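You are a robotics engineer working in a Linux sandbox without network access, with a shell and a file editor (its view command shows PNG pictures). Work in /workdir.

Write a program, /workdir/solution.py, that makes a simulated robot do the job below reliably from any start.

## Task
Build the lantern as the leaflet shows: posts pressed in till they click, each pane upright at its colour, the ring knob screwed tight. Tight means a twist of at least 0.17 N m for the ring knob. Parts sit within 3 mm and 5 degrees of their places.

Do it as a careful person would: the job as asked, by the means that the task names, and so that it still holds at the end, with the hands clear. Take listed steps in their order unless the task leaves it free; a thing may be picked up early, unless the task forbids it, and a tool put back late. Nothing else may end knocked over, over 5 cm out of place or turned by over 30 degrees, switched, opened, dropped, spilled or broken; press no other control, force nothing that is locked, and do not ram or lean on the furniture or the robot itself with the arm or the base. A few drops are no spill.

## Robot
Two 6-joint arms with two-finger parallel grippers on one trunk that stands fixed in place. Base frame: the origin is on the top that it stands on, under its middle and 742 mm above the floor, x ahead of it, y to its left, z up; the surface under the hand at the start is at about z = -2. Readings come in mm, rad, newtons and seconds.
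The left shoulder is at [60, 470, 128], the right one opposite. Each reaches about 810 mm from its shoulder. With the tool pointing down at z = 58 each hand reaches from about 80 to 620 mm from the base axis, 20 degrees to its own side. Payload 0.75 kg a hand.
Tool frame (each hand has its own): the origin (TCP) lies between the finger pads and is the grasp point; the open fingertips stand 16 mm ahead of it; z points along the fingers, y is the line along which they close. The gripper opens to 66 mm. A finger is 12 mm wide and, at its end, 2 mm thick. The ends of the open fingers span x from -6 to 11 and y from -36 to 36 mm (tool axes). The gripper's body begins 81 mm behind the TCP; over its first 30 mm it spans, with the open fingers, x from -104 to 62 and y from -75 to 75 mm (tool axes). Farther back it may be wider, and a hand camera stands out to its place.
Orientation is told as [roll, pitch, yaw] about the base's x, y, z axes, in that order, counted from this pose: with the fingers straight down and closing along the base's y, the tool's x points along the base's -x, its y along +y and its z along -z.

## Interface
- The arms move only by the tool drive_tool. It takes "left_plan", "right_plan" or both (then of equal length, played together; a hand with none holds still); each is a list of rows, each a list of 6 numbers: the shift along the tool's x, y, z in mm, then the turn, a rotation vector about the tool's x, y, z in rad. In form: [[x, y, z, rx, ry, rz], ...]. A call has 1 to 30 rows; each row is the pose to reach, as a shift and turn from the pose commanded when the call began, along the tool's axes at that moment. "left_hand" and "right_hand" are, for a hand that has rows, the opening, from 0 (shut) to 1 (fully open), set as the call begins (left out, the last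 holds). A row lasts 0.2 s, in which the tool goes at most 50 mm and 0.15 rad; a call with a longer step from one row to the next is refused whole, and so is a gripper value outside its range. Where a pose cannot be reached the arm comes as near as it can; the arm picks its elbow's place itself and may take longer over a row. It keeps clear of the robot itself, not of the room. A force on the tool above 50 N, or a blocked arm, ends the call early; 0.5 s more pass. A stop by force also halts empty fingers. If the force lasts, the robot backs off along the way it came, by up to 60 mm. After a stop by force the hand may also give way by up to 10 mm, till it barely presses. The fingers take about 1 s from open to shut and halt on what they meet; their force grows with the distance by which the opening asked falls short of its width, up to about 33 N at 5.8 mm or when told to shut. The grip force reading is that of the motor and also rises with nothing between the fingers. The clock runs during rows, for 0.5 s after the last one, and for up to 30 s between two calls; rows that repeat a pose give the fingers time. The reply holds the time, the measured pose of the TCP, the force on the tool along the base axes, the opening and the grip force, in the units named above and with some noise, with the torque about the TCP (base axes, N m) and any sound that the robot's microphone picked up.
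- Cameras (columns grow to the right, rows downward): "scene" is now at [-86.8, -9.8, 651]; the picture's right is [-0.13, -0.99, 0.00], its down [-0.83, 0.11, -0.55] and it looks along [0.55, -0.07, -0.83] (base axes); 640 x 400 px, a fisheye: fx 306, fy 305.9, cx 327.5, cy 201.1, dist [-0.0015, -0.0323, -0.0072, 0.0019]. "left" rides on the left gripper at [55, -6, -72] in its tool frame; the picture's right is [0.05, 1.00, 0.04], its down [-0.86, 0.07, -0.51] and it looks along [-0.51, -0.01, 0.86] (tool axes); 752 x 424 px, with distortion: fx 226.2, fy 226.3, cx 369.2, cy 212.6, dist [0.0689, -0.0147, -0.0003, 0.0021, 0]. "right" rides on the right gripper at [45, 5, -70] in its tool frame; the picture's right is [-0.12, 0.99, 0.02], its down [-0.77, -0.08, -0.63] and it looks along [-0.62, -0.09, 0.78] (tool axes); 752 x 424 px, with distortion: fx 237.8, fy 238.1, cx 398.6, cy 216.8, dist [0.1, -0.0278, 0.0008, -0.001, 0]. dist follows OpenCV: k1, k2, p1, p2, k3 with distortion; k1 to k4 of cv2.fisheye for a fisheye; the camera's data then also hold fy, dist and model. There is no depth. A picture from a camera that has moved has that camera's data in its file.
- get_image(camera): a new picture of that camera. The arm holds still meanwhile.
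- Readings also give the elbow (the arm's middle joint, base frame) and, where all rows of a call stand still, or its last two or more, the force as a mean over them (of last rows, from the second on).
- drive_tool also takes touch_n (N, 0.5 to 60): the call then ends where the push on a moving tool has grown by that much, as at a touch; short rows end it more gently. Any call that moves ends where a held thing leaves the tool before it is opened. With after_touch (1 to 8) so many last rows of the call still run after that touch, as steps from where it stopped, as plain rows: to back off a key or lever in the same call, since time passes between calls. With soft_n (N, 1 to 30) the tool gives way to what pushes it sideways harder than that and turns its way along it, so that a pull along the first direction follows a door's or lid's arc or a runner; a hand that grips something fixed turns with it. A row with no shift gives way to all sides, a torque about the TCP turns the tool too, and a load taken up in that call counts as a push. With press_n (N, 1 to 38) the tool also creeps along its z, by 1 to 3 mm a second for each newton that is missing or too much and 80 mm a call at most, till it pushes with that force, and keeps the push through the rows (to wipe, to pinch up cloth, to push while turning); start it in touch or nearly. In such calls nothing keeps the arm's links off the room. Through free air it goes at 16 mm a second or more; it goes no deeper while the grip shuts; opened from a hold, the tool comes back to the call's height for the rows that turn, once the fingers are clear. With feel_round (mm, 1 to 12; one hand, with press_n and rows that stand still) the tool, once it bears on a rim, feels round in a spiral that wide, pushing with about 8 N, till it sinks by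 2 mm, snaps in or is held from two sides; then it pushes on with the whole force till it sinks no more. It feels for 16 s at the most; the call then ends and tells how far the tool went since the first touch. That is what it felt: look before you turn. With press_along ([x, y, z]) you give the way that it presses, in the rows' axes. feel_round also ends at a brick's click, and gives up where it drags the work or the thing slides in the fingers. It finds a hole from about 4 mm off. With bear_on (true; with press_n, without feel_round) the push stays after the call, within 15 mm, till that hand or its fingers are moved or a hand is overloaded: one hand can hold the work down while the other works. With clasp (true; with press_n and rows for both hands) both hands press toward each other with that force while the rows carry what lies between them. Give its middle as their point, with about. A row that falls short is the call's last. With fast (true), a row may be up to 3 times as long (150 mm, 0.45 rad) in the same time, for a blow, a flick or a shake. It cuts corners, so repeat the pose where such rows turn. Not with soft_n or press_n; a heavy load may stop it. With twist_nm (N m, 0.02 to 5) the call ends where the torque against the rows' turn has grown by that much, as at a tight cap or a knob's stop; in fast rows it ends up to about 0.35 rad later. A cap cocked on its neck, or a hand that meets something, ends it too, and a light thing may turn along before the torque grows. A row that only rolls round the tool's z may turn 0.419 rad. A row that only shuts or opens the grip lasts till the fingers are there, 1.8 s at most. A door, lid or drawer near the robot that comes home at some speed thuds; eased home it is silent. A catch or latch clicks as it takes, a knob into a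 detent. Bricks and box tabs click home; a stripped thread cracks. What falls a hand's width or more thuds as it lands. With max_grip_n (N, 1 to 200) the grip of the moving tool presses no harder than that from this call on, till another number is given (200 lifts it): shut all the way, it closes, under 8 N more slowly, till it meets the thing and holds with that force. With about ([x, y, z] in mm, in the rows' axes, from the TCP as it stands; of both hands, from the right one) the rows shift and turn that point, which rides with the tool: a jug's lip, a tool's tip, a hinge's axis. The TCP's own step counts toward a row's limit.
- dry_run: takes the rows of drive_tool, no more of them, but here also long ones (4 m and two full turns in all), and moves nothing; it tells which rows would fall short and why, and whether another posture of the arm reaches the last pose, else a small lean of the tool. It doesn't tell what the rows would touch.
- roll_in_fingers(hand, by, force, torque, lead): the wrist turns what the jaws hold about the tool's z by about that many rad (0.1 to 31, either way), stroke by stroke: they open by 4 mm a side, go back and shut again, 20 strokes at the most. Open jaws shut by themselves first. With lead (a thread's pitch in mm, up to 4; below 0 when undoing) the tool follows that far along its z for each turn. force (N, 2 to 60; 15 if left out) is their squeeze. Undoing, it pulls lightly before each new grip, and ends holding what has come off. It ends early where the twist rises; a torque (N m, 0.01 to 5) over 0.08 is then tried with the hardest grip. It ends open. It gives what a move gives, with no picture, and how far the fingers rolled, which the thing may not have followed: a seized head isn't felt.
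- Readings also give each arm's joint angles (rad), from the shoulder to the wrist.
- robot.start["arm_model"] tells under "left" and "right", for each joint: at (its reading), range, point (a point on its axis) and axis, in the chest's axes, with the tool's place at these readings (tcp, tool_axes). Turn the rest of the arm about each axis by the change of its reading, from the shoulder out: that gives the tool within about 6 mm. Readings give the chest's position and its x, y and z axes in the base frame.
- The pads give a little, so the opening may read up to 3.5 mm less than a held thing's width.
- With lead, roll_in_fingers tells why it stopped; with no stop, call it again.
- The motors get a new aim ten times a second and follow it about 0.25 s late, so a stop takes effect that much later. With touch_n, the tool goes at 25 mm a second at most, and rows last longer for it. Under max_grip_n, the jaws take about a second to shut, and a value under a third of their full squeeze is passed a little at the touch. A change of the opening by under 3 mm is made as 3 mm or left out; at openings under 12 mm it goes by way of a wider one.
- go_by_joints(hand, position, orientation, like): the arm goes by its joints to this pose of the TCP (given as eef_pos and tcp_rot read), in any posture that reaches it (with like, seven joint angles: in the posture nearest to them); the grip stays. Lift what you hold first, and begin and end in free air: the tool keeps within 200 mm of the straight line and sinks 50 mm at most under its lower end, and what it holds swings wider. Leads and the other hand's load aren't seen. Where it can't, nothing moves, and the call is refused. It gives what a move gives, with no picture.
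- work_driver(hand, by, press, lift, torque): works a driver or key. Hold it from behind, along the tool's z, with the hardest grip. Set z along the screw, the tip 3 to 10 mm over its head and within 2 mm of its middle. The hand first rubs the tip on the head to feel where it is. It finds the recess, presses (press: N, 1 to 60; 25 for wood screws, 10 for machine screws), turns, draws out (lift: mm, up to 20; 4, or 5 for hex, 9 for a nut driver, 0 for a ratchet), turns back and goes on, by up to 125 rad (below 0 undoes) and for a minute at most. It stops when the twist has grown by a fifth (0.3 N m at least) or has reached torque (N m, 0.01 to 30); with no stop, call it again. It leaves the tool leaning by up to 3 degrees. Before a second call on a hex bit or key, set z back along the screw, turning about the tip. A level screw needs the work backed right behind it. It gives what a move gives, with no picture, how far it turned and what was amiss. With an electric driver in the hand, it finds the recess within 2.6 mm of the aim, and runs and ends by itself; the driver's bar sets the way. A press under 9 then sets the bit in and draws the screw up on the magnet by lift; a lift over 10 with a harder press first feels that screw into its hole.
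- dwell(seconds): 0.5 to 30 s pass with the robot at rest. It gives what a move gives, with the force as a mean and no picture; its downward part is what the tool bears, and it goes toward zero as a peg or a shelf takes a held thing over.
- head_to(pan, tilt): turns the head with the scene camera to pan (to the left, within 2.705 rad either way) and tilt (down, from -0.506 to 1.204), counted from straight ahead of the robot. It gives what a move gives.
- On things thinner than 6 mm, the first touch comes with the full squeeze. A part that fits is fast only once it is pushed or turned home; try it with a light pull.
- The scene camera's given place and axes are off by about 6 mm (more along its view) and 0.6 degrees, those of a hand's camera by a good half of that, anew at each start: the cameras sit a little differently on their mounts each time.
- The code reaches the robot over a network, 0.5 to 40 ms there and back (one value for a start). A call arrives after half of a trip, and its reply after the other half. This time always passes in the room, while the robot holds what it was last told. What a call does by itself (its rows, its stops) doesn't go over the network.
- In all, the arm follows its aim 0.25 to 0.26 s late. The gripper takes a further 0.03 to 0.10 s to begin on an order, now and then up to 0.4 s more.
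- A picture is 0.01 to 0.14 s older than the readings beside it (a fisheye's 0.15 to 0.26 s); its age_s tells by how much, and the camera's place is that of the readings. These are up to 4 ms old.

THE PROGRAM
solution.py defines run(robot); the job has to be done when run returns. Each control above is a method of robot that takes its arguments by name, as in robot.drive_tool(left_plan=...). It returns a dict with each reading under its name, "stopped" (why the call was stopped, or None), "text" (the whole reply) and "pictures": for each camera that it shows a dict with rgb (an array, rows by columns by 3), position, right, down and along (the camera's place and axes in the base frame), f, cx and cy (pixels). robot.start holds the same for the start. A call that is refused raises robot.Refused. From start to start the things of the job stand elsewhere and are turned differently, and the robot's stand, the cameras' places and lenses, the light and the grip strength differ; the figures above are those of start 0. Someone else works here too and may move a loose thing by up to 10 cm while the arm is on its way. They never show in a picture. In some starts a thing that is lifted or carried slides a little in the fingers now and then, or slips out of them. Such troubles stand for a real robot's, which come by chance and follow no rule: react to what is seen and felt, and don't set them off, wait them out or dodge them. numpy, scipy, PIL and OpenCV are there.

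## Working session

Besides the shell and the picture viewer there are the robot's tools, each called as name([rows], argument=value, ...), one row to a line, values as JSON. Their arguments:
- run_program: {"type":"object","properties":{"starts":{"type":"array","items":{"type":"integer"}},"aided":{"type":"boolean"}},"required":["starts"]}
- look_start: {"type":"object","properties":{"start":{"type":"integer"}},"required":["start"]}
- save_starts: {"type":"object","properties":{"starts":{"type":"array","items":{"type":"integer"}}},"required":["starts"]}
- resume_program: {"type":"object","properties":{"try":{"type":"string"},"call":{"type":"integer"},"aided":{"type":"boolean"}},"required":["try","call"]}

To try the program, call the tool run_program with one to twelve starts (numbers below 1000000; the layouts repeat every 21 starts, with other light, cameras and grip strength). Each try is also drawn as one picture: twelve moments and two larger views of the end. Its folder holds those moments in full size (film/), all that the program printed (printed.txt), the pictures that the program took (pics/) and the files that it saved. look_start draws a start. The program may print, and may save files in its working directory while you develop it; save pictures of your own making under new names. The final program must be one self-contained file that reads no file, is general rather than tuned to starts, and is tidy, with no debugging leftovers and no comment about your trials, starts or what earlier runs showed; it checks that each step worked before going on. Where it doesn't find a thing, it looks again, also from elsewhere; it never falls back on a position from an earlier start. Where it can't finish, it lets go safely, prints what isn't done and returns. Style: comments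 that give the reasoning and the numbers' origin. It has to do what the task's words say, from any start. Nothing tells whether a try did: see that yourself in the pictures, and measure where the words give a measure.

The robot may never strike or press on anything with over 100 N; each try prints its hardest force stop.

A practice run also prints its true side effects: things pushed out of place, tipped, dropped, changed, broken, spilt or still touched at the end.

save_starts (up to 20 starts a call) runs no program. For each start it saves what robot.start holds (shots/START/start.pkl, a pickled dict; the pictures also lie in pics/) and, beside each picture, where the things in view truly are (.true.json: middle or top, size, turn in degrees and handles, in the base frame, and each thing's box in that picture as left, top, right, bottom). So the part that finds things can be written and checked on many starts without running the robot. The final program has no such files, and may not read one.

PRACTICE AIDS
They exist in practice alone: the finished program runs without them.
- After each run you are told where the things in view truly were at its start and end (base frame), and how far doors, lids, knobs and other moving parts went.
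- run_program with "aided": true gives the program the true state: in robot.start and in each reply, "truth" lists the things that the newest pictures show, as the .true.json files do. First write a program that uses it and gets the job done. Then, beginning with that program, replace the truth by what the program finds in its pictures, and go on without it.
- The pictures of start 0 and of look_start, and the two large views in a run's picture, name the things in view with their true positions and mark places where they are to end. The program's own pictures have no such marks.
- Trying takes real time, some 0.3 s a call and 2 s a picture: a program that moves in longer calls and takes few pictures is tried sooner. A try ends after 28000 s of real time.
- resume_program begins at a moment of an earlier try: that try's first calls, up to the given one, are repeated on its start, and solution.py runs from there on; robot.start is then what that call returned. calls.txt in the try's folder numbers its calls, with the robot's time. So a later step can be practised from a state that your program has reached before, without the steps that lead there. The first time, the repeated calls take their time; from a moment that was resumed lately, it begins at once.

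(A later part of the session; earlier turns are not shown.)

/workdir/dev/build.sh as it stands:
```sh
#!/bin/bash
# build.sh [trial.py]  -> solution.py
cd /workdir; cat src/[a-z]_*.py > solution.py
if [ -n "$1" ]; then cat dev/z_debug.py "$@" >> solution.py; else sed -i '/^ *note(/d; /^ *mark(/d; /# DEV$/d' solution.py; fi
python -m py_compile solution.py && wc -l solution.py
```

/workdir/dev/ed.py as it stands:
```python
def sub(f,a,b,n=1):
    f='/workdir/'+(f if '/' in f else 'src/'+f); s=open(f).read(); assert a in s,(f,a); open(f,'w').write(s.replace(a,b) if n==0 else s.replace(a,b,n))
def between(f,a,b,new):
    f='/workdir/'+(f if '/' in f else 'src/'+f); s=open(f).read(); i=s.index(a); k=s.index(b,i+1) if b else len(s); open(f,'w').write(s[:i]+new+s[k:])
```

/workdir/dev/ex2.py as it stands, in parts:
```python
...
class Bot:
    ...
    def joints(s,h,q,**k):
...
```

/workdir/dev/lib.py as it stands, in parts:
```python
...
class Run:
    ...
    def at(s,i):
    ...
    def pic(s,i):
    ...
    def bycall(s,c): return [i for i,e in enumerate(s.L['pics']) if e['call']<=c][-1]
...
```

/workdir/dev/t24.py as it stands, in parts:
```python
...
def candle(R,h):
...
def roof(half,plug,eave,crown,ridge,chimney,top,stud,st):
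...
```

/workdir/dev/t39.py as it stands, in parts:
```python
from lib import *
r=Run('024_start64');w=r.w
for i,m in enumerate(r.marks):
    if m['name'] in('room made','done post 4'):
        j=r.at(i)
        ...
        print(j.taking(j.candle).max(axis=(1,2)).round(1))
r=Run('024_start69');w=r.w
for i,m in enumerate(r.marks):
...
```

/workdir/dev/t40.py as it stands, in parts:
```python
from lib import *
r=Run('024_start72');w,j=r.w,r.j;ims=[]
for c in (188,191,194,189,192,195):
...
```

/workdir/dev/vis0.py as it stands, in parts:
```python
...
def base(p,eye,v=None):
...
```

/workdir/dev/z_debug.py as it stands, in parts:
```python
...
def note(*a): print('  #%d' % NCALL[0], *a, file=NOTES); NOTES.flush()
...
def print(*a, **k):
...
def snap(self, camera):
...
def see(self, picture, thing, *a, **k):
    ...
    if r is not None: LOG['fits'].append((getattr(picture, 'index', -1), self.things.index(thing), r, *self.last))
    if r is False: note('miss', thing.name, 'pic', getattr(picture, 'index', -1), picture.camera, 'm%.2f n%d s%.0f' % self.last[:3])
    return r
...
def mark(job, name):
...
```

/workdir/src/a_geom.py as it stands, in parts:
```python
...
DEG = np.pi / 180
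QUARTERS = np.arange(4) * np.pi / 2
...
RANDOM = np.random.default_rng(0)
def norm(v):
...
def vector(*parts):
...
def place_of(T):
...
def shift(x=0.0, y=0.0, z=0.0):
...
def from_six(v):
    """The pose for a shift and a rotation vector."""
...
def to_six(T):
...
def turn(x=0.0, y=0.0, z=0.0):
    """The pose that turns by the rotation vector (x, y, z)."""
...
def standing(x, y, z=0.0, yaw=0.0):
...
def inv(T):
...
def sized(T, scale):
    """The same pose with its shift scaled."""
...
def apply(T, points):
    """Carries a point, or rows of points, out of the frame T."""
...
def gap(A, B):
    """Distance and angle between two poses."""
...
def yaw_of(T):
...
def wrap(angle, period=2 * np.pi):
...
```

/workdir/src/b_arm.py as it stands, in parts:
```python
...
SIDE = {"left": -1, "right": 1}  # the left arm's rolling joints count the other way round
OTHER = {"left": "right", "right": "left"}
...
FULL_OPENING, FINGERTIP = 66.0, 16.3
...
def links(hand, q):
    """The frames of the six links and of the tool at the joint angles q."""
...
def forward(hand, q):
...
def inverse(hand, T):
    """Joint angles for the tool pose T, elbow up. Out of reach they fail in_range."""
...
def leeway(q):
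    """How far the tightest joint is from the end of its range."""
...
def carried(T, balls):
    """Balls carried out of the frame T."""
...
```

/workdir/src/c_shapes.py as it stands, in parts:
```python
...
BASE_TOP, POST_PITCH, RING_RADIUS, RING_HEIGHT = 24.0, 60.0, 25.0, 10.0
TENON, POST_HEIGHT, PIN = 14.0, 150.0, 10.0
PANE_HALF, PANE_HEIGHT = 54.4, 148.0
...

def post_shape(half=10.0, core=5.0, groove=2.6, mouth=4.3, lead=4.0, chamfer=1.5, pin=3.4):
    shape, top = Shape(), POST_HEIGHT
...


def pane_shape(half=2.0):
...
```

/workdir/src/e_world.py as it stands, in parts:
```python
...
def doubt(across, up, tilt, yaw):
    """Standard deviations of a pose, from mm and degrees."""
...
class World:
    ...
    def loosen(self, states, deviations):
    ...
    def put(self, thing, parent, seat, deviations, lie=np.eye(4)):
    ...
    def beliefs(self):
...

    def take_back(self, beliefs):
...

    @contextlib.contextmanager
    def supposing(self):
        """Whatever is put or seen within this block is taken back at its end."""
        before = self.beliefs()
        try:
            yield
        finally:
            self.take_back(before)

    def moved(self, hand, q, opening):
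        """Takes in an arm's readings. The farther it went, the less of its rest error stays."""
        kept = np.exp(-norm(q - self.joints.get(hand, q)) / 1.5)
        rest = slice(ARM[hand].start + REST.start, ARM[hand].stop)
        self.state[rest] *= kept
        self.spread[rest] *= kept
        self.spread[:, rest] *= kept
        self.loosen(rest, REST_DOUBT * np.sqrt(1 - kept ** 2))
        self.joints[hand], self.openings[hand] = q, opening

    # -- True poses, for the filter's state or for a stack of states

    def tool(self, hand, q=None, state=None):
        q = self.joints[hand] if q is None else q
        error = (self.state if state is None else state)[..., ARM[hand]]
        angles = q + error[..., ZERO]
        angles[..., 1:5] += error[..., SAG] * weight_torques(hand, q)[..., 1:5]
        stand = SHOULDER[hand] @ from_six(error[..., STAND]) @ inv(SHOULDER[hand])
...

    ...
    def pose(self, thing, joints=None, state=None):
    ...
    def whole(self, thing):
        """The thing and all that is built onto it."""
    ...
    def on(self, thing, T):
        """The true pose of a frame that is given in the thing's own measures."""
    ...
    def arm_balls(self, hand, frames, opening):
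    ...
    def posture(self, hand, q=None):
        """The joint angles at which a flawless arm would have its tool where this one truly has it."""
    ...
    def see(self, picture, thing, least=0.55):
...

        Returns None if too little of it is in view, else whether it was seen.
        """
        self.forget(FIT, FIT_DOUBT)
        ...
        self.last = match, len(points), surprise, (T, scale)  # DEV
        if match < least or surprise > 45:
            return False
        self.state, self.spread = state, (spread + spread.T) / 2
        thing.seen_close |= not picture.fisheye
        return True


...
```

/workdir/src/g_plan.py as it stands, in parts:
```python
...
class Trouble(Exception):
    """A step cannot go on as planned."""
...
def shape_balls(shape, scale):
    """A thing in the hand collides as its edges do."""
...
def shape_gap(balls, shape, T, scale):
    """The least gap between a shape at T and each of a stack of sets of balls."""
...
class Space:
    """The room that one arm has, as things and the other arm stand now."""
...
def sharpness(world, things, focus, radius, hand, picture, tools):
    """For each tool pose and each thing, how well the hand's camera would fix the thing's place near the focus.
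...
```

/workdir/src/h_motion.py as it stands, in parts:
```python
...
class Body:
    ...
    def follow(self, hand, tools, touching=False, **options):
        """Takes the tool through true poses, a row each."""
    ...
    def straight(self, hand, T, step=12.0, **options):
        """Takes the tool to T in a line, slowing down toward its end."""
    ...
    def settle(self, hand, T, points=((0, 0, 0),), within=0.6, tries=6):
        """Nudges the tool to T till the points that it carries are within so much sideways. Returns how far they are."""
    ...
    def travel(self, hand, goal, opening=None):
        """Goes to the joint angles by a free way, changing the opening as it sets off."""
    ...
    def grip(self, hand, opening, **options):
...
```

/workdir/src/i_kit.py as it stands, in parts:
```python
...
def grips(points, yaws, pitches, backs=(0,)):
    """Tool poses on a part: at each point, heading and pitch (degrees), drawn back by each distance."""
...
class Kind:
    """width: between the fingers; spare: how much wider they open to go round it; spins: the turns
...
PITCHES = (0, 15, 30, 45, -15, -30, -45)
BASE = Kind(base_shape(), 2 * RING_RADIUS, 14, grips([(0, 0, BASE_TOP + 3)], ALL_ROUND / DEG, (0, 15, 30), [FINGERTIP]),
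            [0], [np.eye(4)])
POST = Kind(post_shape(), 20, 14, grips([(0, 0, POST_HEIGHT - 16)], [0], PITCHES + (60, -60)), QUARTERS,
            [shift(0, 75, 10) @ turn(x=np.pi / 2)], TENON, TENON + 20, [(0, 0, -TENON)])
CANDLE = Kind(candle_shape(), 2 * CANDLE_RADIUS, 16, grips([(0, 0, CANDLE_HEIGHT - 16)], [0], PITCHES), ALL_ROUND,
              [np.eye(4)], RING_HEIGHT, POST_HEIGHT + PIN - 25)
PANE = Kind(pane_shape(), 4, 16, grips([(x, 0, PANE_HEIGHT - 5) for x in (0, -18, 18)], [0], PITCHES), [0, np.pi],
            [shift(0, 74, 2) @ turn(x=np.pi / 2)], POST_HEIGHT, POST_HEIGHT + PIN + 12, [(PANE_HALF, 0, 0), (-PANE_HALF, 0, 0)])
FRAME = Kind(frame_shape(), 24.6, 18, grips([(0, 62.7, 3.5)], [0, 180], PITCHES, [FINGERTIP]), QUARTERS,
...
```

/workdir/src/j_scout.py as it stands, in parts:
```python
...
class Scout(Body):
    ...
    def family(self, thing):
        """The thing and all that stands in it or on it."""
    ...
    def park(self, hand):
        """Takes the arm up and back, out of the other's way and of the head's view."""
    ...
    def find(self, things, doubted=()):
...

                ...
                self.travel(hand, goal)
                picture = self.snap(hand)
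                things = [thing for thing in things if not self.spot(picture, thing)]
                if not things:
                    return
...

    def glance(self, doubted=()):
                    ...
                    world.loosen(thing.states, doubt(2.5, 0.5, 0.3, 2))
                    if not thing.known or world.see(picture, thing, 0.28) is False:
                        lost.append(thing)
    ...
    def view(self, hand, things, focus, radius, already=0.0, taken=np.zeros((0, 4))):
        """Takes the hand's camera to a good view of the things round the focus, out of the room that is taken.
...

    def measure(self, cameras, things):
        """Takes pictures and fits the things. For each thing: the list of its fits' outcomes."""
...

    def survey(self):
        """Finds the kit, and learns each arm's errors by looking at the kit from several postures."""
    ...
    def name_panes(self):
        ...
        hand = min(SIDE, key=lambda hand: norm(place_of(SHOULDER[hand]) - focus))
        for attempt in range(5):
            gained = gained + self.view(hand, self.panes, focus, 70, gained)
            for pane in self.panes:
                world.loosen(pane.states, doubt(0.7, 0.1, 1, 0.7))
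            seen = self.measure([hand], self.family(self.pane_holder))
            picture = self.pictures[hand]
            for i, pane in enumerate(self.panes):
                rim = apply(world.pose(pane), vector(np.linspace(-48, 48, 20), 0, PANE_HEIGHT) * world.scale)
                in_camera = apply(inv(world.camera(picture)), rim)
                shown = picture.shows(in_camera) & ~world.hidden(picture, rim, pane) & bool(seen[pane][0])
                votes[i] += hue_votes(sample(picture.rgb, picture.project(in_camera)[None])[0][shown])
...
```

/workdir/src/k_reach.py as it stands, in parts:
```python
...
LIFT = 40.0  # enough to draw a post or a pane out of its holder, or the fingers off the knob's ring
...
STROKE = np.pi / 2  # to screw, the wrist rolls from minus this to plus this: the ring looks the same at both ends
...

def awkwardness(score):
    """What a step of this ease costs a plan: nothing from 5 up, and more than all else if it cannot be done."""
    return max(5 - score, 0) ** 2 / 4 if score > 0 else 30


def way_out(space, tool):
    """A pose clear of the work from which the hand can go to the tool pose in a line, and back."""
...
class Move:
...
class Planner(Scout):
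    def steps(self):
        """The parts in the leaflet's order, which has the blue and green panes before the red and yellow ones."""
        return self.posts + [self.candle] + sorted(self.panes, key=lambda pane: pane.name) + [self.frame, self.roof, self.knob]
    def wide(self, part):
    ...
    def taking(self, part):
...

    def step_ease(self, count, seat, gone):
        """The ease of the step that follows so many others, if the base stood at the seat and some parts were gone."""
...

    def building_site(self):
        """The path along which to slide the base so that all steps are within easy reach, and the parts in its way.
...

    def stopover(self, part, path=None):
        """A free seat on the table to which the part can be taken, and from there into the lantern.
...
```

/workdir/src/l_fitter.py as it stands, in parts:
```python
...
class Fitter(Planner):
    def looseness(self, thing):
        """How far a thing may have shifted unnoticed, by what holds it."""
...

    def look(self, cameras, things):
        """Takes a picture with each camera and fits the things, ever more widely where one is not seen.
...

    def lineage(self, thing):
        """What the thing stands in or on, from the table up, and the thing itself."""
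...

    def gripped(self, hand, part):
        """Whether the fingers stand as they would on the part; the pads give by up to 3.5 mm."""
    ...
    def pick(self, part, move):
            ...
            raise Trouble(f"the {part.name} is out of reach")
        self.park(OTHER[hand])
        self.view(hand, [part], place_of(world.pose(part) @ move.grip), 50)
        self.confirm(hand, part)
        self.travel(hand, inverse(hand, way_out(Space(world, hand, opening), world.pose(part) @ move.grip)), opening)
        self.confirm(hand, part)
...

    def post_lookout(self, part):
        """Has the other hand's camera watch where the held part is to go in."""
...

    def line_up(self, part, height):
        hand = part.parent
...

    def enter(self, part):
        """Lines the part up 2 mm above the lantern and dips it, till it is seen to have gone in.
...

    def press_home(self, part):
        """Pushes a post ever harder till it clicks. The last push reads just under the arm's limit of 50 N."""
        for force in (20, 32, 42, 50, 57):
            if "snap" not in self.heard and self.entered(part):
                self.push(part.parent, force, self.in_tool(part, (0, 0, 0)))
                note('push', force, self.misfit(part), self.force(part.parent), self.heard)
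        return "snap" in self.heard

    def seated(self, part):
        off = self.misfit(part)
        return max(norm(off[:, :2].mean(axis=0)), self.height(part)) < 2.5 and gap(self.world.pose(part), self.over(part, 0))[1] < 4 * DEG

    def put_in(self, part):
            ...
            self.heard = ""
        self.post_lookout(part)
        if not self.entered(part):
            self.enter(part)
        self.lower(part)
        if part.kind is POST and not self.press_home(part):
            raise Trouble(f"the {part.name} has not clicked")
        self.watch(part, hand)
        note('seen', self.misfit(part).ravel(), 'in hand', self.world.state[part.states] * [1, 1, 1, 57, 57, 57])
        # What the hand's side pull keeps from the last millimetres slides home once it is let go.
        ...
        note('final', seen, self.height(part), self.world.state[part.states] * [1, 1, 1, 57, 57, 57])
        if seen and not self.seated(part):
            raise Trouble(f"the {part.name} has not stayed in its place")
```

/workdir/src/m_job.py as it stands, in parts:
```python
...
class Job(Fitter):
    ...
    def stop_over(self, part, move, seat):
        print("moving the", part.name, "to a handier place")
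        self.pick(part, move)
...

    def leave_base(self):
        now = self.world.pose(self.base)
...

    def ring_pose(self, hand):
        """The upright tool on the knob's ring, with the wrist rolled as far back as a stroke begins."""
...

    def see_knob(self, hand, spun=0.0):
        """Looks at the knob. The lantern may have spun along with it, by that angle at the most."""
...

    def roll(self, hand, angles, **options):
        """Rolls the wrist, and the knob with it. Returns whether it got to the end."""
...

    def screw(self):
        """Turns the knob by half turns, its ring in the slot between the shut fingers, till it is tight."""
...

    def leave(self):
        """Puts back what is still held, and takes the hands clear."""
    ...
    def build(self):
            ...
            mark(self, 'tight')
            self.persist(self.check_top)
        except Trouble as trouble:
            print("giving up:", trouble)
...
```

```bash
cd /workdir/dev; cat > e_tmp.py <<'E'
from ed import *
# -- see returns the match
sub('e_world.py',"        Returns None if too little of it is in view, else whether it was seen.\n","        Returns the share of its edges that match, 0 if it is not seen, or None if too little of it is in view.\n")
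sub('e_world.py',"        if match < least or surprise > 45:\n            return False\n","        if match < least or surprise > 45:\n            return 0.0\n")
sub('e_world.py',"        thing.seen_close |= not picture.fisheye\n        return True\n","        thing.seen_close |= not picture.fisheye\n        return match\n")
sub('j_scout.py',"world.see(picture, thing, 0.28) is False:","world.see(picture, thing, 0.28) == 0:")
sub('dev/z_debug.py',"    if r is False: note(","    if r == 0: note(")
between('j_scout.py',"    def measure(self","    def survey(","")
sub('j_scout.py',"""            seen = self.measure([hand], self.family(self.pane_holder))
            picture = self.pictures[hand]
""","""            picture = self.snap(hand)
            seen = {thing: world.see(picture, thing) for thing in self.family(self.pane_holder)}
""")
sub('j_scout.py',"bool(seen[pane][0])","bool(seen[pane])")
between('l_fitter.py',"    def look(self","    def lineage(",'''    def make_out(self, pictures, thing):
        """Fits the thing to the pictures, ever more widely, and keeps the best fit.

        Returns whether it was seen, or None if it is out of view. A held part that has slid along its own
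        edges still matches fairly well where it was, so only a very good match ends its search early.
        """
        world = self.world
        before = best = world.beliefs()
        score, enough = 0.0, 0.9 if thing.parent in SIDE else 0.55
        for widening in [1] if thing.built else [1, 4, 10]:
            world.take_back(before)
            world.loosen(thing.states, widening * self.looseness(thing))
            matches = [match for match in [world.see(picture, thing) for picture in pictures] if match is not None]
            if matches and np.mean(matches) > score + 0.05:
                score, best = np.mean(matches), world.beliefs()
            if not matches or score >= enough:
                break
        world.take_back(best)
        return True if score else False if matches else None

    def look(self, cameras, things):
        """Takes a picture with each camera, and tells for each thing whether it was made out."""
        pictures = [self.snap(camera) for camera in cameras]
        return [self.make_out(pictures, thing) for thing in things]

''')
# -- first view from above the part
sub('l_fitter.py',"""        self.view(hand, [part], place_of(world.pose(part) @ move.grip), 50)
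        self.confirm(hand, part)
""","""        self.approach(hand, part, place_of(world.pose(part) @ move.grip), 50)
""")
sub('l_fitter.py',"""        self.park(OTHER[hand])
        self.approach(""","""        self.approach(""")
sub('l_fitter.py',"    def gripped(self",'''    def approach(self, hand, thing, focus, radius):
        """Makes sure of the thing from close by. A loose one may have been moved, so the hand stays higher than its top."""
        top = apply(self.world.pose(thing), thing.shape.corners * self.world.scale)[:, 2].max()
        dome = [[focus[0], focus[1], top - 505, 500]] if thing.parent is None else np.zeros((0, 4))
        self.park(OTHER[hand])
        self.view(hand, [thing], focus, radius, taken=dome)
        self.confirm(hand, thing)

    def gripped(self''')
sub('m_job.py',"""        self.park(OTHER[hand])
        self.view(hand, [thing], place_of(self.world.pose(thing)), 80)
        self.confirm(hand, thing)
""","""        self.approach(hand, thing, place_of(self.world.pose(thing)), 80)
""")
# -- lookout from elsewhere
between('l_fitter.py',"    def post_lookout(self","    def line_up(",'''    def post_lookout(self, part, earlier=0.0):
        """Has the other hand's camera watch where the held part is to go in, from where it adds most to its earlier views.

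        Returns the sharpness of all its views.
        """
        world, hand, kind = self.world, part.parent, part.kind
        focus = apply(self.over(part, kind.engage * world.scale), kind.keys.mean(axis=0) * world.scale)
        radius, things = 25 + 0.7 * norm(kind.keys[:, :2]).max(), self.guides(part) + [part]
        way = inverse(hand, self.tool_for(part, self.over(part, np.linspace(0, kind.rise + 30, 4))))
        taken = world.arm_balls(hand, links(hand, way), self.wide(part)).reshape(-1, 4)
        own = sharpness(world, things, focus, radius, hand, self.pictures[hand], world.tool(hand)[None])
        try:
            return earlier + self.view(OTHER[hand], things, focus, radius, own + earlier, taken)
        except Trouble as trouble:
            print("going on without another view:", trouble)
            return earlier

''')
sub('l_fitter.py',"    def enter(self, part):","    def enter(self, part, views):")
sub('l_fitter.py',"""        for attempt in range(5):
            self.line_up(part, engage + 2)
""","""        for attempt in range(5):
            if attempt % 2:
                views = self.post_lookout(part, views)
            self.line_up(part, engage + 2)
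""")
sub('l_fitter.py',"""        self.post_lookout(part)
        if not self.entered(part):
            self.enter(part)
        self.lower(part)
        if part.kind is POST and not self.press_home(part):
            raise Trouble(f"the {part.name} has not clicked")
        self.watch(part, hand)
""","""        views = self.post_lookout(part)
        if not self.entered(part):
            self.enter(part, views)
        self.lower(part)
        unclicked = part in self.posts and not self.press_home(part)
        self.watch(part, hand)
""")
sub('l_fitter.py',"""        if seen and not self.seated(part):
""","""        if unclicked:
            part.kind = POST_BY_PIN
            raise Trouble(f"the {part.name} has not clicked")
        if seen and not self.seated(part):
""")
between('l_fitter.py',"    def press_home(self","    def seated(",'''    def press_home(self, part):
        """Pushes a post ever harder till it clicks or slides in the fingers. The last push reads just under the arm's limit of 50 N."""
        world, hand = self.world, part.parent
        for force in (20, 32, 42, 50, 57):
            if "snap" not in self.heard and self.entered(part):
                self.push(hand, force, self.in_tool(part, (0, 0, 0)))
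                note('push', force, self.misfit(part), self.force(hand), self.heard)
        if self.height(part) < -3:  # so deep it cannot be: the hand has gone on without it
            world.put(part, hand, np.eye(4), 3 * IN_FINGERS, sized(inv(world.tool(hand)) @ self.over(part, 0), 1 / world.scale))
        return "snap" in self.heard

''')
sub('c_shapes.py',"TENON, POST_HEIGHT, PIN = 14.0, 150.0, 10.0","TENON, POST_HEIGHT, PIN, PIN_RADIUS = 14.0, 150.0, 10.0, 3.4")
sub('c_shapes.py',"chamfer=1.5, pin=3.4):","chamfer=1.5, pin=PIN_RADIUS):")
sub('i_kit.py',"CANDLE = Kind(",'''# Pads that grip badly slide down a post before it clicks. On its pin, the fingertips bear on its top instead.
POST_BY_PIN = Kind(POST.shape, 2 * PIN_RADIUS, 16, grips([(0, 0, POST_HEIGHT + 3)], [0], PITCHES, [FINGERTIP]), QUARTERS,
                   POST.lies, POST.engage, POST.rise, POST.keys)
CANDLE = Kind(''')
sub('i_kit.py',"""PANE = Kind(pane_shape(), 4, 16, grips([(x, 0, PANE_HEIGHT - 5) for x in (0, -18, 18)], [0], PITCHES), [0, np.pi],
""","""PANE_GRIPS = vector([0, -18, 18, -18, 18], 0, PANE_HEIGHT - np.array([14, 14, 14, 5, 5]))  # deep ones first: a pane may slide
PANE = Kind(pane_shape(), 4, 16, grips(PANE_GRIPS, [0], PITCHES), [0, np.pi],
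""")
# -- planning
between('k_reach.py',"def awkwardness(","def way_out(",'''def awkwardness(score):
    """What a step of this ease costs a plan: nothing from 5 up, much if a nudge to the base would spoil it, most if it cannot be done."""
    return max(5 - score, 0) ** 2 / 4 + 8 * max(2 - score, 0) if score > 0 else 50


''')
between('k_reach.py',"    def step_ease(self","    def building_site(",'''    @contextlib.contextmanager
    def foreseeing(self, count, seat):
        """Supposes that the base stood at the seat, and that so many steps were done."""
        with self.world.supposing():
            self.world.put(self.base, None, seat, np.zeros(6))
            self.share_out_sockets()
            for part in self.steps()[:count]:
                self.world.put(part, part.bed, part.home, np.zeros(6))
            yield

    def step_ease(self, count, seat, gone):
        """The ease of the step that follows so many others, if the base stood at the seat and some parts were out of the way."""
        steps = self.steps()
        with self.foreseeing(count, seat):
            for part in gone:
                part.known = part in steps[:count]
            if count == len(steps):
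                return self.screwing()[0]
            part = steps[count]
            there = self.fitting(part)
            if part in self.posts + self.panes:
                return self.move(part, there).score
            # The other parts can be set down on the way, to change hands or grip.
            return min(there.max(), self.taking(part).max() if part.known else 10)

''')
between('k_reach.py',"    def stopover(self",None,'''    def free_seats(self, part, path, count=2000):
        """Seats on the table that are clear of all things and of the base's path, and the room round each."""
        world = self.world
        # The table, 1260 by 740 mm, reaches at least 120 mm beyond this patch.
        seats = world.table_end @ standing(RANDOM.uniform(-1080, -200, count), RANDOM.uniform(-390, -60, count), 0,
                                           RANDOM.uniform(-np.pi, np.pi, count))
        balls = carried(seats @ sized(part.kind.lies[0], world.scale), shape_balls(part.shape, world.scale))
        gaps = list(self.gaps_round(part, seats).values()) + [shape_gap(balls, BASE.shape, seat, world.scale) for seat in path]
        # Small parts would fit into the top frame, where the fingers have no room.
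        gaps.append(gap(seats, world.pose(self.frame))[0] - 60 + 200 * (part is self.frame))
        room = np.minimum(np.min(gaps, axis=0), 70)
        return seats[room > 15], room[room > 15]

    def stopover(self, part, path):
        """A free seat on the table to which the part can be taken, and from there into the lantern at the end of its path.

        Returns the ease of it all (0.1 if only the first move can be made), the first move and the seat.
        """
        world, here, count = self.world, self.taking(part), self.steps().index(part)
        seats, room = self.free_seats(part, path)
        poses = shift(z=world.table) @ seats @ sized(part.kind.lies[0], world.scale)
        with self.foreseeing(count, path[-1]):
            there = self.fitting(part)
        # The joints' ranges alone tell which seats are worth trying first.
        tools = poses[:, None, None] @ part.kind.tools(world.scale)
        reach = np.array([70 * leeway(inverse(hand, tools)).max(axis=1) for hand in SIDE])
        hope = np.minimum(*[np.minimum(reach, end.max(axis=(1, 2))[:, None]).max(axis=(0, 2)) for end in (here, there)])
        best = 0, None, None
        for i in np.argsort(0.05 * norm(place_of(seats) - [250, 0, 0]) - room - 10 * np.minimum(hope, 7))[:60]:
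            first = Move(part.kind, world.scale, here, self.eases(part, poses[i:i + 1], LIFT))
            if first.score <= best[0]:
                continue
            with self.foreseeing(count, path[-1]):
                world.put(part, None, seats[i], np.zeros(6), part.kind.lies[0])
                score = min(first.score, max(self.move(part, there).score, 0.1))
            if score > best[0]:
                best = score, first, seats[i]
            if score > 5:
                break
        return best


''')
between('m_job.py',"    def leave_base(self","    def ring_pose(",'''    def base_seat(self):
        now = self.world.pose(self.base)
        return standing(now[0, 3], now[1, 3], 0, yaw_of(now))

    def leave_base(self):
        self.let_go(self.base, None, self.base_seat(), np.eye(4), doubt(3, 0.15, 0.15, 8))

    def slide_base(self, path):
        """Slides the base along the path by its empty candle ring."""
        world, before = self.world, self.base_seat()
        print("sliding the base within reach")
        on_way = self.eases(self.base, shift(z=world.table) @ path[3::4], LIFT, world.whole(self.base))
        move = self.move(self.base, on_way.min(axis=1, keepdims=True))
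        self.pick(self.base, move)
        if gap(before, self.base_seat())[0] > 8:
            raise Trouble("the base is not where its path begins")
        goal = self.tool_for(self.base, shift(z=world.pose(self.base)[2, 3]) @ path[-1])
        self.straight(move.hand, goal, 8, touching=True)
        # The table's friction holds the soft arm back, so it is then aimed that much farther.
        lag = np.clip(place_of(goal) - place_of(world.tool(move.hand)), -30, 30)[:2]
        if norm(lag) > 5:
            self.straight(move.hand, shift(*0.8 * lag) @ goal, 8, touching=True)
        self.leave_base()
        self.confirm(move.hand, self.base)
        note('base at', lag, place_of(world.pose(self.base)), np.array(gap(path[-1], self.base_seat())))

    def make_room(self):
        """Brings the base to where the arms reach every place on the lantern, and checks that from where it ends up."""
        if any(self.world.held(hand) for hand in SIDE):
            self.recover(give_back=True)
        for attempt in range(4):
            self.look_round()
            path, in_way = self.building_site()
            if path is None:
                break
            for part in sorted(in_way, key=lambda part: -norm(part.shape.corners[:, :2]).max()):
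                _, move, seat = self.stopover(part, path)
                if move is None:
                    raise Trouble(f"there is no free place for the {part.name}")
                self.stop_over(part, move, seat)
                self.look_round()
            self.slide_base(path)
        self.share_out_sockets()
        self.site = self.base_seat()

    def fit(self, part):
        held = part.parent in SIDE
        if not held or self.doubted and not self.entered(part):
            self.look_round()
        moved, turned = gap(self.site, self.base_seat())
        if moved + 100 * turned > (30 if held else 12) and self.candle.parent is not self.base and not self.entered(part):
            self.make_room()
        if part.parent not in SIDE:
            move = self.move(part, self.fitting(part))
            if move.score < 2 and part.parent is None:
                score, first, seat = self.stopover(part, [self.base_seat()])
                if score > max(move.score + 1, 0.1):
                    self.stop_over(part, first, seat)
                    move = self.move(part, self.fitting(part))
            self.pick(part, move)
            if part.origin[0] is not part.bed:
                part.home = part.home @ part.kind.fits[move.goal] @ move.spin
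            if not self.entered(part):
                self.lift(part)
        self.put_in(part)

''')
# -- centring
between('m_job.py',"    def see_knob(self","    def roll(",'''    def see_knob(self, hand):
        world = self.world
        world.loosen(self.knob.states, doubt(0.05, 0.6, 0.2, 4))
        if not all(self.look([hand], [self.base, self.knob])):
            raise Trouble("the ring knob is not seen on the roof")
        note('knob', self.misfit(self.knob), yaw_of(world.pose(self.knob)) / DEG, place_of(world.pose(self.knob)), yaw_of(world.pose(self.base)) / DEG)

    def see_spin(self, hand, most):
        """Looks how far the lantern has spun along with the knob, which has turned by that angle."""
        world, heading = self.world, yaw_of(self.world.pose(self.knob))
        self.base.seat = self.base.seat @ turn(z=most / 3)
        world.loosen(self.base.states, doubt(2, 0, 0, abs(most) / 3 / DEG))
        self.look([hand], [self.base])
        self.knob.lie = turn(z=heading - yaw_of(world.pose(self.knob))) @ self.knob.lie

''')
between('m_job.py',"    def screw(self","    def leave(self",'''    def roof_offset(self, hand):
        """How far the roof is off the base's axis, as the hand's camera finds it from two places."""
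        world, views, parts = self.world, 0.0, self.posts + [self.frame, self.roof]
        things = [self.base] + parts
        for part in parts:
            part.built = False
            world.loosen(part.states, doubt(0.1, 0.1, 0.7, 0.5) if part in self.posts else doubt(1.5, 0.2, 0.1, 1.5))
        try:
            for _ in range(2):
                views = views + self.view(hand, things, apply(world.pose(self.base), [0, 0, 100]), 200, views)
                if not self.look([hand], things)[-1]:
                    raise Trouble("the roof is not seen from the side")
        finally:
            for part in parts:
                part.built = True
        return (place_of(world.pose(self.roof)) - place_of(world.on(self.base, self.frame.home @ self.roof.home)))[:2]

    def centre_roof(self, hand):
        """Screwing takes the play of posts, frame and roof up to one side, nearly 3 mm in all. The hand on the ring evens it out."""
        try:
            for attempt in range(3):
                off = self.roof_offset(OTHER[hand])
                print(f"the roof is {norm(off):.1f} mm off the base's axis")
                if norm(off) < 1.2 or attempt == 2:
                    return
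                self.settle(hand, shift(*-np.clip(off, -3, 3)) @ self.world.tool(hand), within=0.4, tries=3)
        except Trouble as trouble:
            print("leaving the roof where its play has it:", trouble)

    def screw(self):
        """Turns the knob by half turns, its ring in the slot between the shut fingers, till it is tight."""
        world, knob = self.world, self.knob
        for hand in SIDE:
            self.park(hand)
        hand, opening = self.screwing()[1], 58 * world.scale
        self.travel(hand, inverse(hand, way_out(Space(world, hand, opening), self.ring_pose(hand))), opening)
        self.see_knob(hand)
        self.straight(hand, shift(z=3) @ self.ring_pose(hand))
        self.see_knob(hand)
        stops = 0
        for stroke in range(20):  # the thread takes about twelve
            # By the joints, since in a line a half turn could go either way round.
            back = Space(world, hand).between(world.posture(hand), inverse(hand, self.ring_pose(hand)), 20)
            self.follow(hand, forward(hand, back[1:]))
            self.settle(hand, self.ring_pose(hand), tries=4)
            self.grip(hand, 0)
            mark(self, 'stroke')
            try:
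                self.push(hand, 5)
                angle, tight = STROKE - SIDE[hand] * world.joints[hand][5], False
                if not self.roll(hand, np.linspace(0, angle, int(angle / 0.12) + 2)[1:], twist_nm=0.1):
                    heading, stops = yaw_of(world.pose(knob)), stops + 1
                    tight = self.tighten(hand)
                    self.push(hand, 0)
                    self.see_spin(hand, wrap(yaw_of(world.pose(knob)) - heading))
                if tight:
                    self.centre_roof(hand)
            finally:
                self.push(hand, 0)
                self.grip(hand, opening)
            self.see_knob(hand)
            if tight and self.misfit(knob)[0, 2] < 2.5:
                return self.withdraw(hand)
            if stops == 3:
                break
        raise Trouble("the ring knob does not get tight on its seat")

''')
sub('m_job.py',"            self.persist(self.check_top)\n","")
E
python e_tmp.py; grep -n "is False\|is None" ../src/l_fitter.py ../src/m_job.py | grep -v "parent is None\|path is None" | cut -c1-150; grep -n "kind is POST\|kind in (" ../src/*.py | cut -c1-120; cat runfake.py; grep -n "def vector" -A4 ../src/a_geom.py
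```

```text
../src/l_fitter.py:50:            lost = things[0] if seen[0] is False else part
../src/l_fitter.py:77:        if self.look([hand], [part])[0] is False:
../src/l_fitter.py:164:        if part.parent == hand and (seen[-1] is False or not self.gripped(hand, part)):
../src/l_fitter.py:166:        if seen[0] is False:
../src/m_job.py:33:        if part is None or self.gripped(hand, part) and self.look([hand], [part])[0] is not False:
../src/m_job.py:123:                if move is None:
../src/l_fitter.py:158:        return [self.base] + (self.posts if part.kind in (PANE, FRAME) else [] if part.bed is sel
# runs the job against the kinematic stand-in
import sys,traceback
from t22 import *
import lib
lib.traceback=traceback
lib.note=lambda *a: a[0] in ('TROUBLE','site') and print(*a)
for n in map(int,sys.argv[1:]):
    J=staged(n,Job);J.survey=J.name_panes=lambda:None
    World.see=lambda *a,**k:True
    Job.press_home=lambda *a:True
    Job.tighten=lambda *a:True
    k=[0]
    def roll(h,a,**o):
        k[0]+=1;Job.roll(J,h,a,**o);J.knob.seat=J.knob.home;return k[0]<3
    J.roll=roll
    J.robot.width=lambda h:min([t for t in J.world.known() if t.kind],key=lambda t:t.shape.distance(place_of(inv(J.world.pose(t))@J.world.tool(h)@shift(z=10))/J.world.scale)).kind.width*J.world.scale-1
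    t=time.time();J.build();print('==',n,J.robot.n,'calls %.0f s'%(time.time()-t),flush=True)
28:def vector(*parts):
29-    return np.stack(np.broadcast_arrays(*parts), axis=-1).astype(float)
30-
31-
32-def combinations(*ranges):
```

```bash
cd /workdir/dev; cat > t41.py <<'E'
from lib import *
def replay(run,name,calls):
    r=Run(run);w,j=r.w,r.j;first=True
    for cs in calls:
        keep=None if first else w.beliefs()
        P=[r.pic(r.bycall(c)) for c in cs[::-1]][::-1]
        if keep:
            q=dict(w.joints);w.take_back(keep);w.joints=prev
            for h in SIDE: w.moved(h,q[h],w.openings[h])
        prev=dict(w.joints);first=False;t=[t for t in w.things if name in t.name][0];t0=time.time()
        for g in j.guides(t): j.make_out(P,g)
        log=[];see=w.see
        w.see=lambda *a:(log.append(see(*a)),log[-1])[1]
        s=j.make_out(P,t);del w.see
        print(cs,s,(w.state[t.states]*[1,1,1,57,57,57]).round(1),'sd z %.1f'%np.sqrt(w.spread[t.states,t.states][2,2]),np.array(log,float),'%.1fs'%(time.time()-t0))
replay('024_start74','green pane',[(401,),(404,),(407,408),(411,412),(414,415),(424,425)])
replay('024_start72','green pane',[(539,),(541,),(543,544),(552,553),(575,576),(581,582)])
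replay('024_start72','post 2',[(148,),(151,),(154,155),(162,163)])
r=Run('024_start64');j=r.at([m['name'] for m in r.marks].index('done post 4'));t=time.time();s=j.stopover(j.candle,[j.base_seat()]);print(s[0],s[1].hand,place_of(s[2]),time.time()-t)
r=Run('024_start69');j=r.at([m['name'] for m in r.marks].index('room made'));t=time.time();s=j.building_site();print(time.time()-t)
E
python t41.py
```

```text
(401,) True [ 1.   0.6  3.2  0.7 -0.2  0. ] sd z 1.0 [0.88 0.86 0.92] 0.5s
(404,) True [ 0.3 -0.9 15.4  6.1 -0.9  0. ] sd z 2.1 [0.8  0.85 1.  ] 0.5s
(407, 408) True [ 0.8 -0.6 13.7  6.1 -1.3 -0.1] sd z 0.4 [0.8 1. ] 0.8s
(411, 412) True [ 0.8 -0.  12.4  0.9 -0.4 -0.1] sd z 0.4 [0.84 0.7  0.96 0.83 0.96 0.85] 1.0s
(414, 415) True [ 0.9 -0.  12.4  0.7 -0.4 -0.1] sd z 0.3 [0.92 0.87 0.94 0.87 0.94 0.89] 0.9s
(424, 425) True [ 0.9 -0.  12.2  0.7 -0.2  0.1] sd z 0.4 [0.95 1.  ] 0.7s
(539,) True [-0.3  0.   0.4 -0.  -0.2 -0. ] sd z 0.7 [0.8  0.84 0.75] 0.3s
(541,) True [ 2.3 -0.   5.3  1.1  0.8 -0.3] sd z 1.2 [0.71 0.97] 0.3s
(543, 544) True [ 0.   0.   8.   1.1  0.4 -0.4] sd z 0.5 [0.98 0.83] 0.7s
(552, 553) True [ 0.1 -0.   8.   0.3  0.  -0.2] sd z 0.5 [0.9  0.92] 0.7s
(575, 576) True [ 0.6 -0.1  7.7  0.1 -0.3 -0.1] sd z 0.5 [0.95 1.  ] 0.7s
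(581, 582) True [ 0.7 -0.1  6.1  0.1 -0.2 -0.2] sd z 0.7 [ nan 0.91] 0.7s
(148,) True [-0.5  0.  -1.1  0.7 -0.4 -0.4] sd z 0.4 [0.93] 0.1s
(151,) True [-0.6  0.1 -1.2  0.6 -0.3 -0.2] sd z 0.4 [0.84 0.84 0.89] 0.2s
(154, 155) True [-0.5  0.1 -1.2 -0.1 -0.3 -0.8] sd z 0.4 [0.78 0.9  0.77 0.89 0.81 0.92] 0.4s
(162, 163) True [-0.7  0.2 -1.2 -0.3 -0.  -0.9] sd z 0.4 [0.82 0.93 0.79 0.83 0.75 0.85] 0.5s
5.266896232756757 left [361.35 -62.98   0.  ] 0.8811841011047363
  # site 0.9853373503944485 [144.74 -54.9   -2.8 ] [144.74 -54.9    0.  ] []
3.0818731784820557
```

```bash
cd /workdir/dev; cat > e_tmp.py <<'E'
from ed import *
between('l_fitter.py',"    def looseness(self","    def make_out(",'''    def looseness(self, thing, widening):
        """How far a thing may have shifted unnoticed, by what holds it."""
        if thing.parent in SIDE:
            return IN_FINGERS * widening ** np.array([1, 0.25, 1, 0.25, 1, 0.25])
        if thing.parent is None:
            return widening * doubt(1, 0.1, 0.1, 70 / norm(thing.shape.points).max())
        return widening * (doubt(0.1, 0.2, 0.1, 0.2) if thing.parent is thing.bed else doubt(0.6, 0.1, 0.7, 1.5))

''')
sub('l_fitter.py',"widening * self.looseness(thing))","self.looseness(thing, widening))")
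between('m_job.py',"        goal = self.tool_for(self.base, shift","        self.leave_base()\n        self.confirm",'''        goal = shift(z=world.pose(self.base)[2, 3]) @ path[-1]
        self.straight(move.hand, self.tool_for(self.base, goal), 8, touching=True)
        # The table's friction holds the soft arm back, so it is then aimed nearly that much farther.
        lag = to_six(inv(self.base_seat()) @ path[-1])
        if 5 < norm(lag[:3]) + 100 * norm(lag[3:]) < 60:
            self.straight(move.hand, self.tool_for(self.base, goal @ from_six(0.8 * lag)), 8, touching=True)
''')
E
python e_tmp.py; python t41.py | head -6; (python runfake.py 1 3 6 8 10 12 14 16 18 20 > /tmp/a.txt 2>&1 & python runfake.py 0 2 4 5 7 9 11 13 15 17 19 > /tmp/b.txt 2>&1; wait); cat /tmp/a.txt /tmp/b.txt | grep -v "^ *File\|^    \|roof is\|sliding\|is built\|^site.*None" | cut -c1-110 | sed 's/^site \([0-9]*\...\)[0-9]* .*/site \1/' | tr '\n' ';' | sed 's/ to a handier place//g; s/calls [0-9]* s;/&\n/g'
```

```text
(401,) True [ 1.   0.6  3.2  0.7 -0.2  0. ] sd z 1.0 [0.88 0.91 0.89] 0.5s
(404,) True [ 1.   0.3 11.5  0.6 -0.7 -0.2] sd z 1.8 [0.78 0.85 0.9 ] 0.5s
(407, 408) True [ 0.9  0.1 12.4  0.7 -0.4 -0.1] sd z 0.4 [0.91 0.88 0.91 0.86 0.91 0.9 ] 1.0s
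(411, 412) True [ 0.7  0.1 12.3  0.7 -0.4 -0.1] sd z 0.3 [0.9  0.87 0.93 0.89 0.93 0.83] 1.0s
(414, 415) True [ 0.8  0.1 12.3  0.7 -0.4 -0.1] sd z 0.3 [0.92 0.87 0.92 0.87 0.92 0.89] 1.2s
(424, 425) True [ 0.8  0.  12.1  0.7 -0.1  0.1] sd z 0.4 [0.95 1.  ] 0.8s
Still running in the background as job /tmp/bash_jobs.1000/970b6ee56693 (pid 8223).
```

```bash
tail -n +7 /tmp/bash_jobs.1000/970b6ee56693/stdout | sed 's/looking from elsewhere: no free way for the \(.\)[a-z]* arm/nfw-\1/g; s/moving the //g' | cut -c1-330
```

```text
nfw-r;nfw-r;candle;== 1 528 calls 73 s;
nfw-r;nfw-r;nfw-r;== 3 513 calls 60 s;
site 3.59;roof;candle;nfw-r;trying again: the top frame does not go all the way down;TROUBLE Traceback (most recent call last):;lib.Trouble: the top frame does not go all the way down;;trying again: the top frame does not go all the way down;TROUBLE Traceback (most recent call last):;lib.Trouble: the top frame does not go all th
site 1.49;== 8 521 calls 83 s;
site 4.09;roof;candle;== 10 569 calls 161 s;
site 0.83;== 12 518 calls 64 s;
site 2.68;candle;== 14 536 calls 85 s;
site 0.88;== 16 513 calls 55 s;
site 1.45;trying again: the top frame does not go all the way down;TROUBLE Traceback (most recent call last):;lib.Trouble: the top frame does not go all the way down;;trying again: the top frame does not go all the way down;TROUBLE Traceback (most recent call last):;lib.Trouble: the top frame does not go all the way down;;trying
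site 0.83;== 20 516 calls 69 s;
site 0.83;nfw-r;candle;== 0 547 calls 65 s;
looking for the post holder;Traceback (most recent call last):;AttributeError: 'World' object has no attribute 'last';
```

```bash
cd /workdir/dev; sed -i "s/lib.note=lambda \*a: a\[0\] in ('TROUBLE','site') and print(\*a)/lib.note=lambda *a: (a[0] in ('site',) or os.environ.get('V')) and print(*a)/; s/    World.see=lambda \*a,\*\*k:True/    World.see=lambda *a,**k:1.0;World.last=[1.]/" runfake.py; V=1 timeout 400 python runfake.py 18 > /tmp/a.txt 2>&1; grep -n "pick top frame" -A16 /tmp/a.txt | head -40 | cut -c1-170; tail -2 /tmp/a.txt | cut -c1-200
```

```text
116:pick top frame left 8.4
117-settled 1 0.31
118-gripped top frame 25.65 26.65 0.1 [-0.5 -0.2 -0.6]
119-in hand [0. 0. 0. 0. 0. 0.]
120-line up [ 0.15  0.1  11.19  0.15  0.07 11.08  0.18  0.07 11.06  0.18  0.1  11.17]
121-settled 1 0.37
122-line up [ 0.29  0.16  0.17  0.29  0.13 -0.02  0.33  0.13 -0.11  0.33  0.16  0.08]
123-dipped 5 [ 0.39 -1.14  4.    0.4   0.31  3.89 -1.05  0.33  2.58 -1.06 -1.13  2.69] 10.8 [-0.5 -0.2 -0.6]
124-down -1.0 [ 0.36 -0.33 -5.4   0.36 -0.35 -5.34  0.38 -0.34 -6.47  0.38 -0.32 -6.52] [-0.5 -0.2 -0.6]
125-seen [ 0.36 -0.33 -5.4   0.36 -0.35 -5.34  0.38 -0.34 -6.47  0.38 -0.32 -6.52] in hand [0. 0. 0. 0. 0. 0.]
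126-trying again: the top frame does not go all the way down
127-TROUBLE Traceback (most recent call last):
128-  File "/workdir/src/m_job.py", line 21, in persist
129-    return step(*arguments)
130-  File "/workdir/src/m_job.py", line 150, in fit
131-    self.put_in(part)
132-    ~~~~~~~~~~~^^^^^^
--
172:pick top frame left 8.4
173-settled 1 0.30
174-gripped top frame 25.65 26.65 0.1 [-0.5 -0.2 -0.6]
175-in hand [0. 0. 0. 0. 0. 0.]
176-line up [ 0.15  0.08 11.16  0.15  0.06 11.05  0.18  0.06 11.03  0.18  0.08 11.13]
177-settled 1 0.36
178-line up [ 0.29  0.15  0.15  0.29  0.12 -0.05  0.33  0.12 -0.14  0.33  0.15  0.05]
179-dipped 5 [ 0.39 -1.15  3.98  0.4   0.3   3.87 -1.05  0.32  2.55 -1.06 -1.14  2.66] 10.8 [-0.5 -0.2 -0.6]
180-down -1.0 [ 0.36 -0.34 -5.42  0.36 -0.35 -5.37  0.38 -0.35 -6.49  0.38 -0.33 -6.55] [-0.5 -0.2 -0.6]
181-seen [ 0.36 -0.34 -5.42  0.36 -0.35 -5.37  0.38 -0.35 -6.49  0.38 -0.33 -6.55] in hand [0. 0. 0. 0. 0. 0.]
182-trying again: the top frame does not go all the way down
183-TROUBLE Traceback (most recent call last):
184-  File "/workdir/src/m_job.py", line 21, in persist
185-    return step(*arguments)
186-  File "/workdir/src/m_job.py", line 150, in fit
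187-    self.put_in(part)
188-    ~~~~~~~~~~~^^^^^^
--
228:pick top frame left 8.4
229-settled 1 0.30
230-gripped top frame 25.65 26.65 0.1 [-0.5 -0.2 -0.6]
231-in hand [0. 0. 0. 0. 0. 0.]
NOT DONE: fitting the top frame, fitting the roof, fitting the ring knob, screwing the knob tight
== 18 576 calls 84 s
```

```bash
cd /workdir/dev; cat > pin.py <<'E'
def trial(robot):
    job = Job(robot)
    key = int(round(robot.start['left_eef_pos'][0] * 10))
    if key % 2:
        press = job.press_home
        job.press_home = lambda part: "snap" in job.heard if part.kind is POST and part is job.posts[key // 2 % 4] else press(part)
    job.build()
E
./build.sh dev/pin.py
```

```text
2445 solution.py
```

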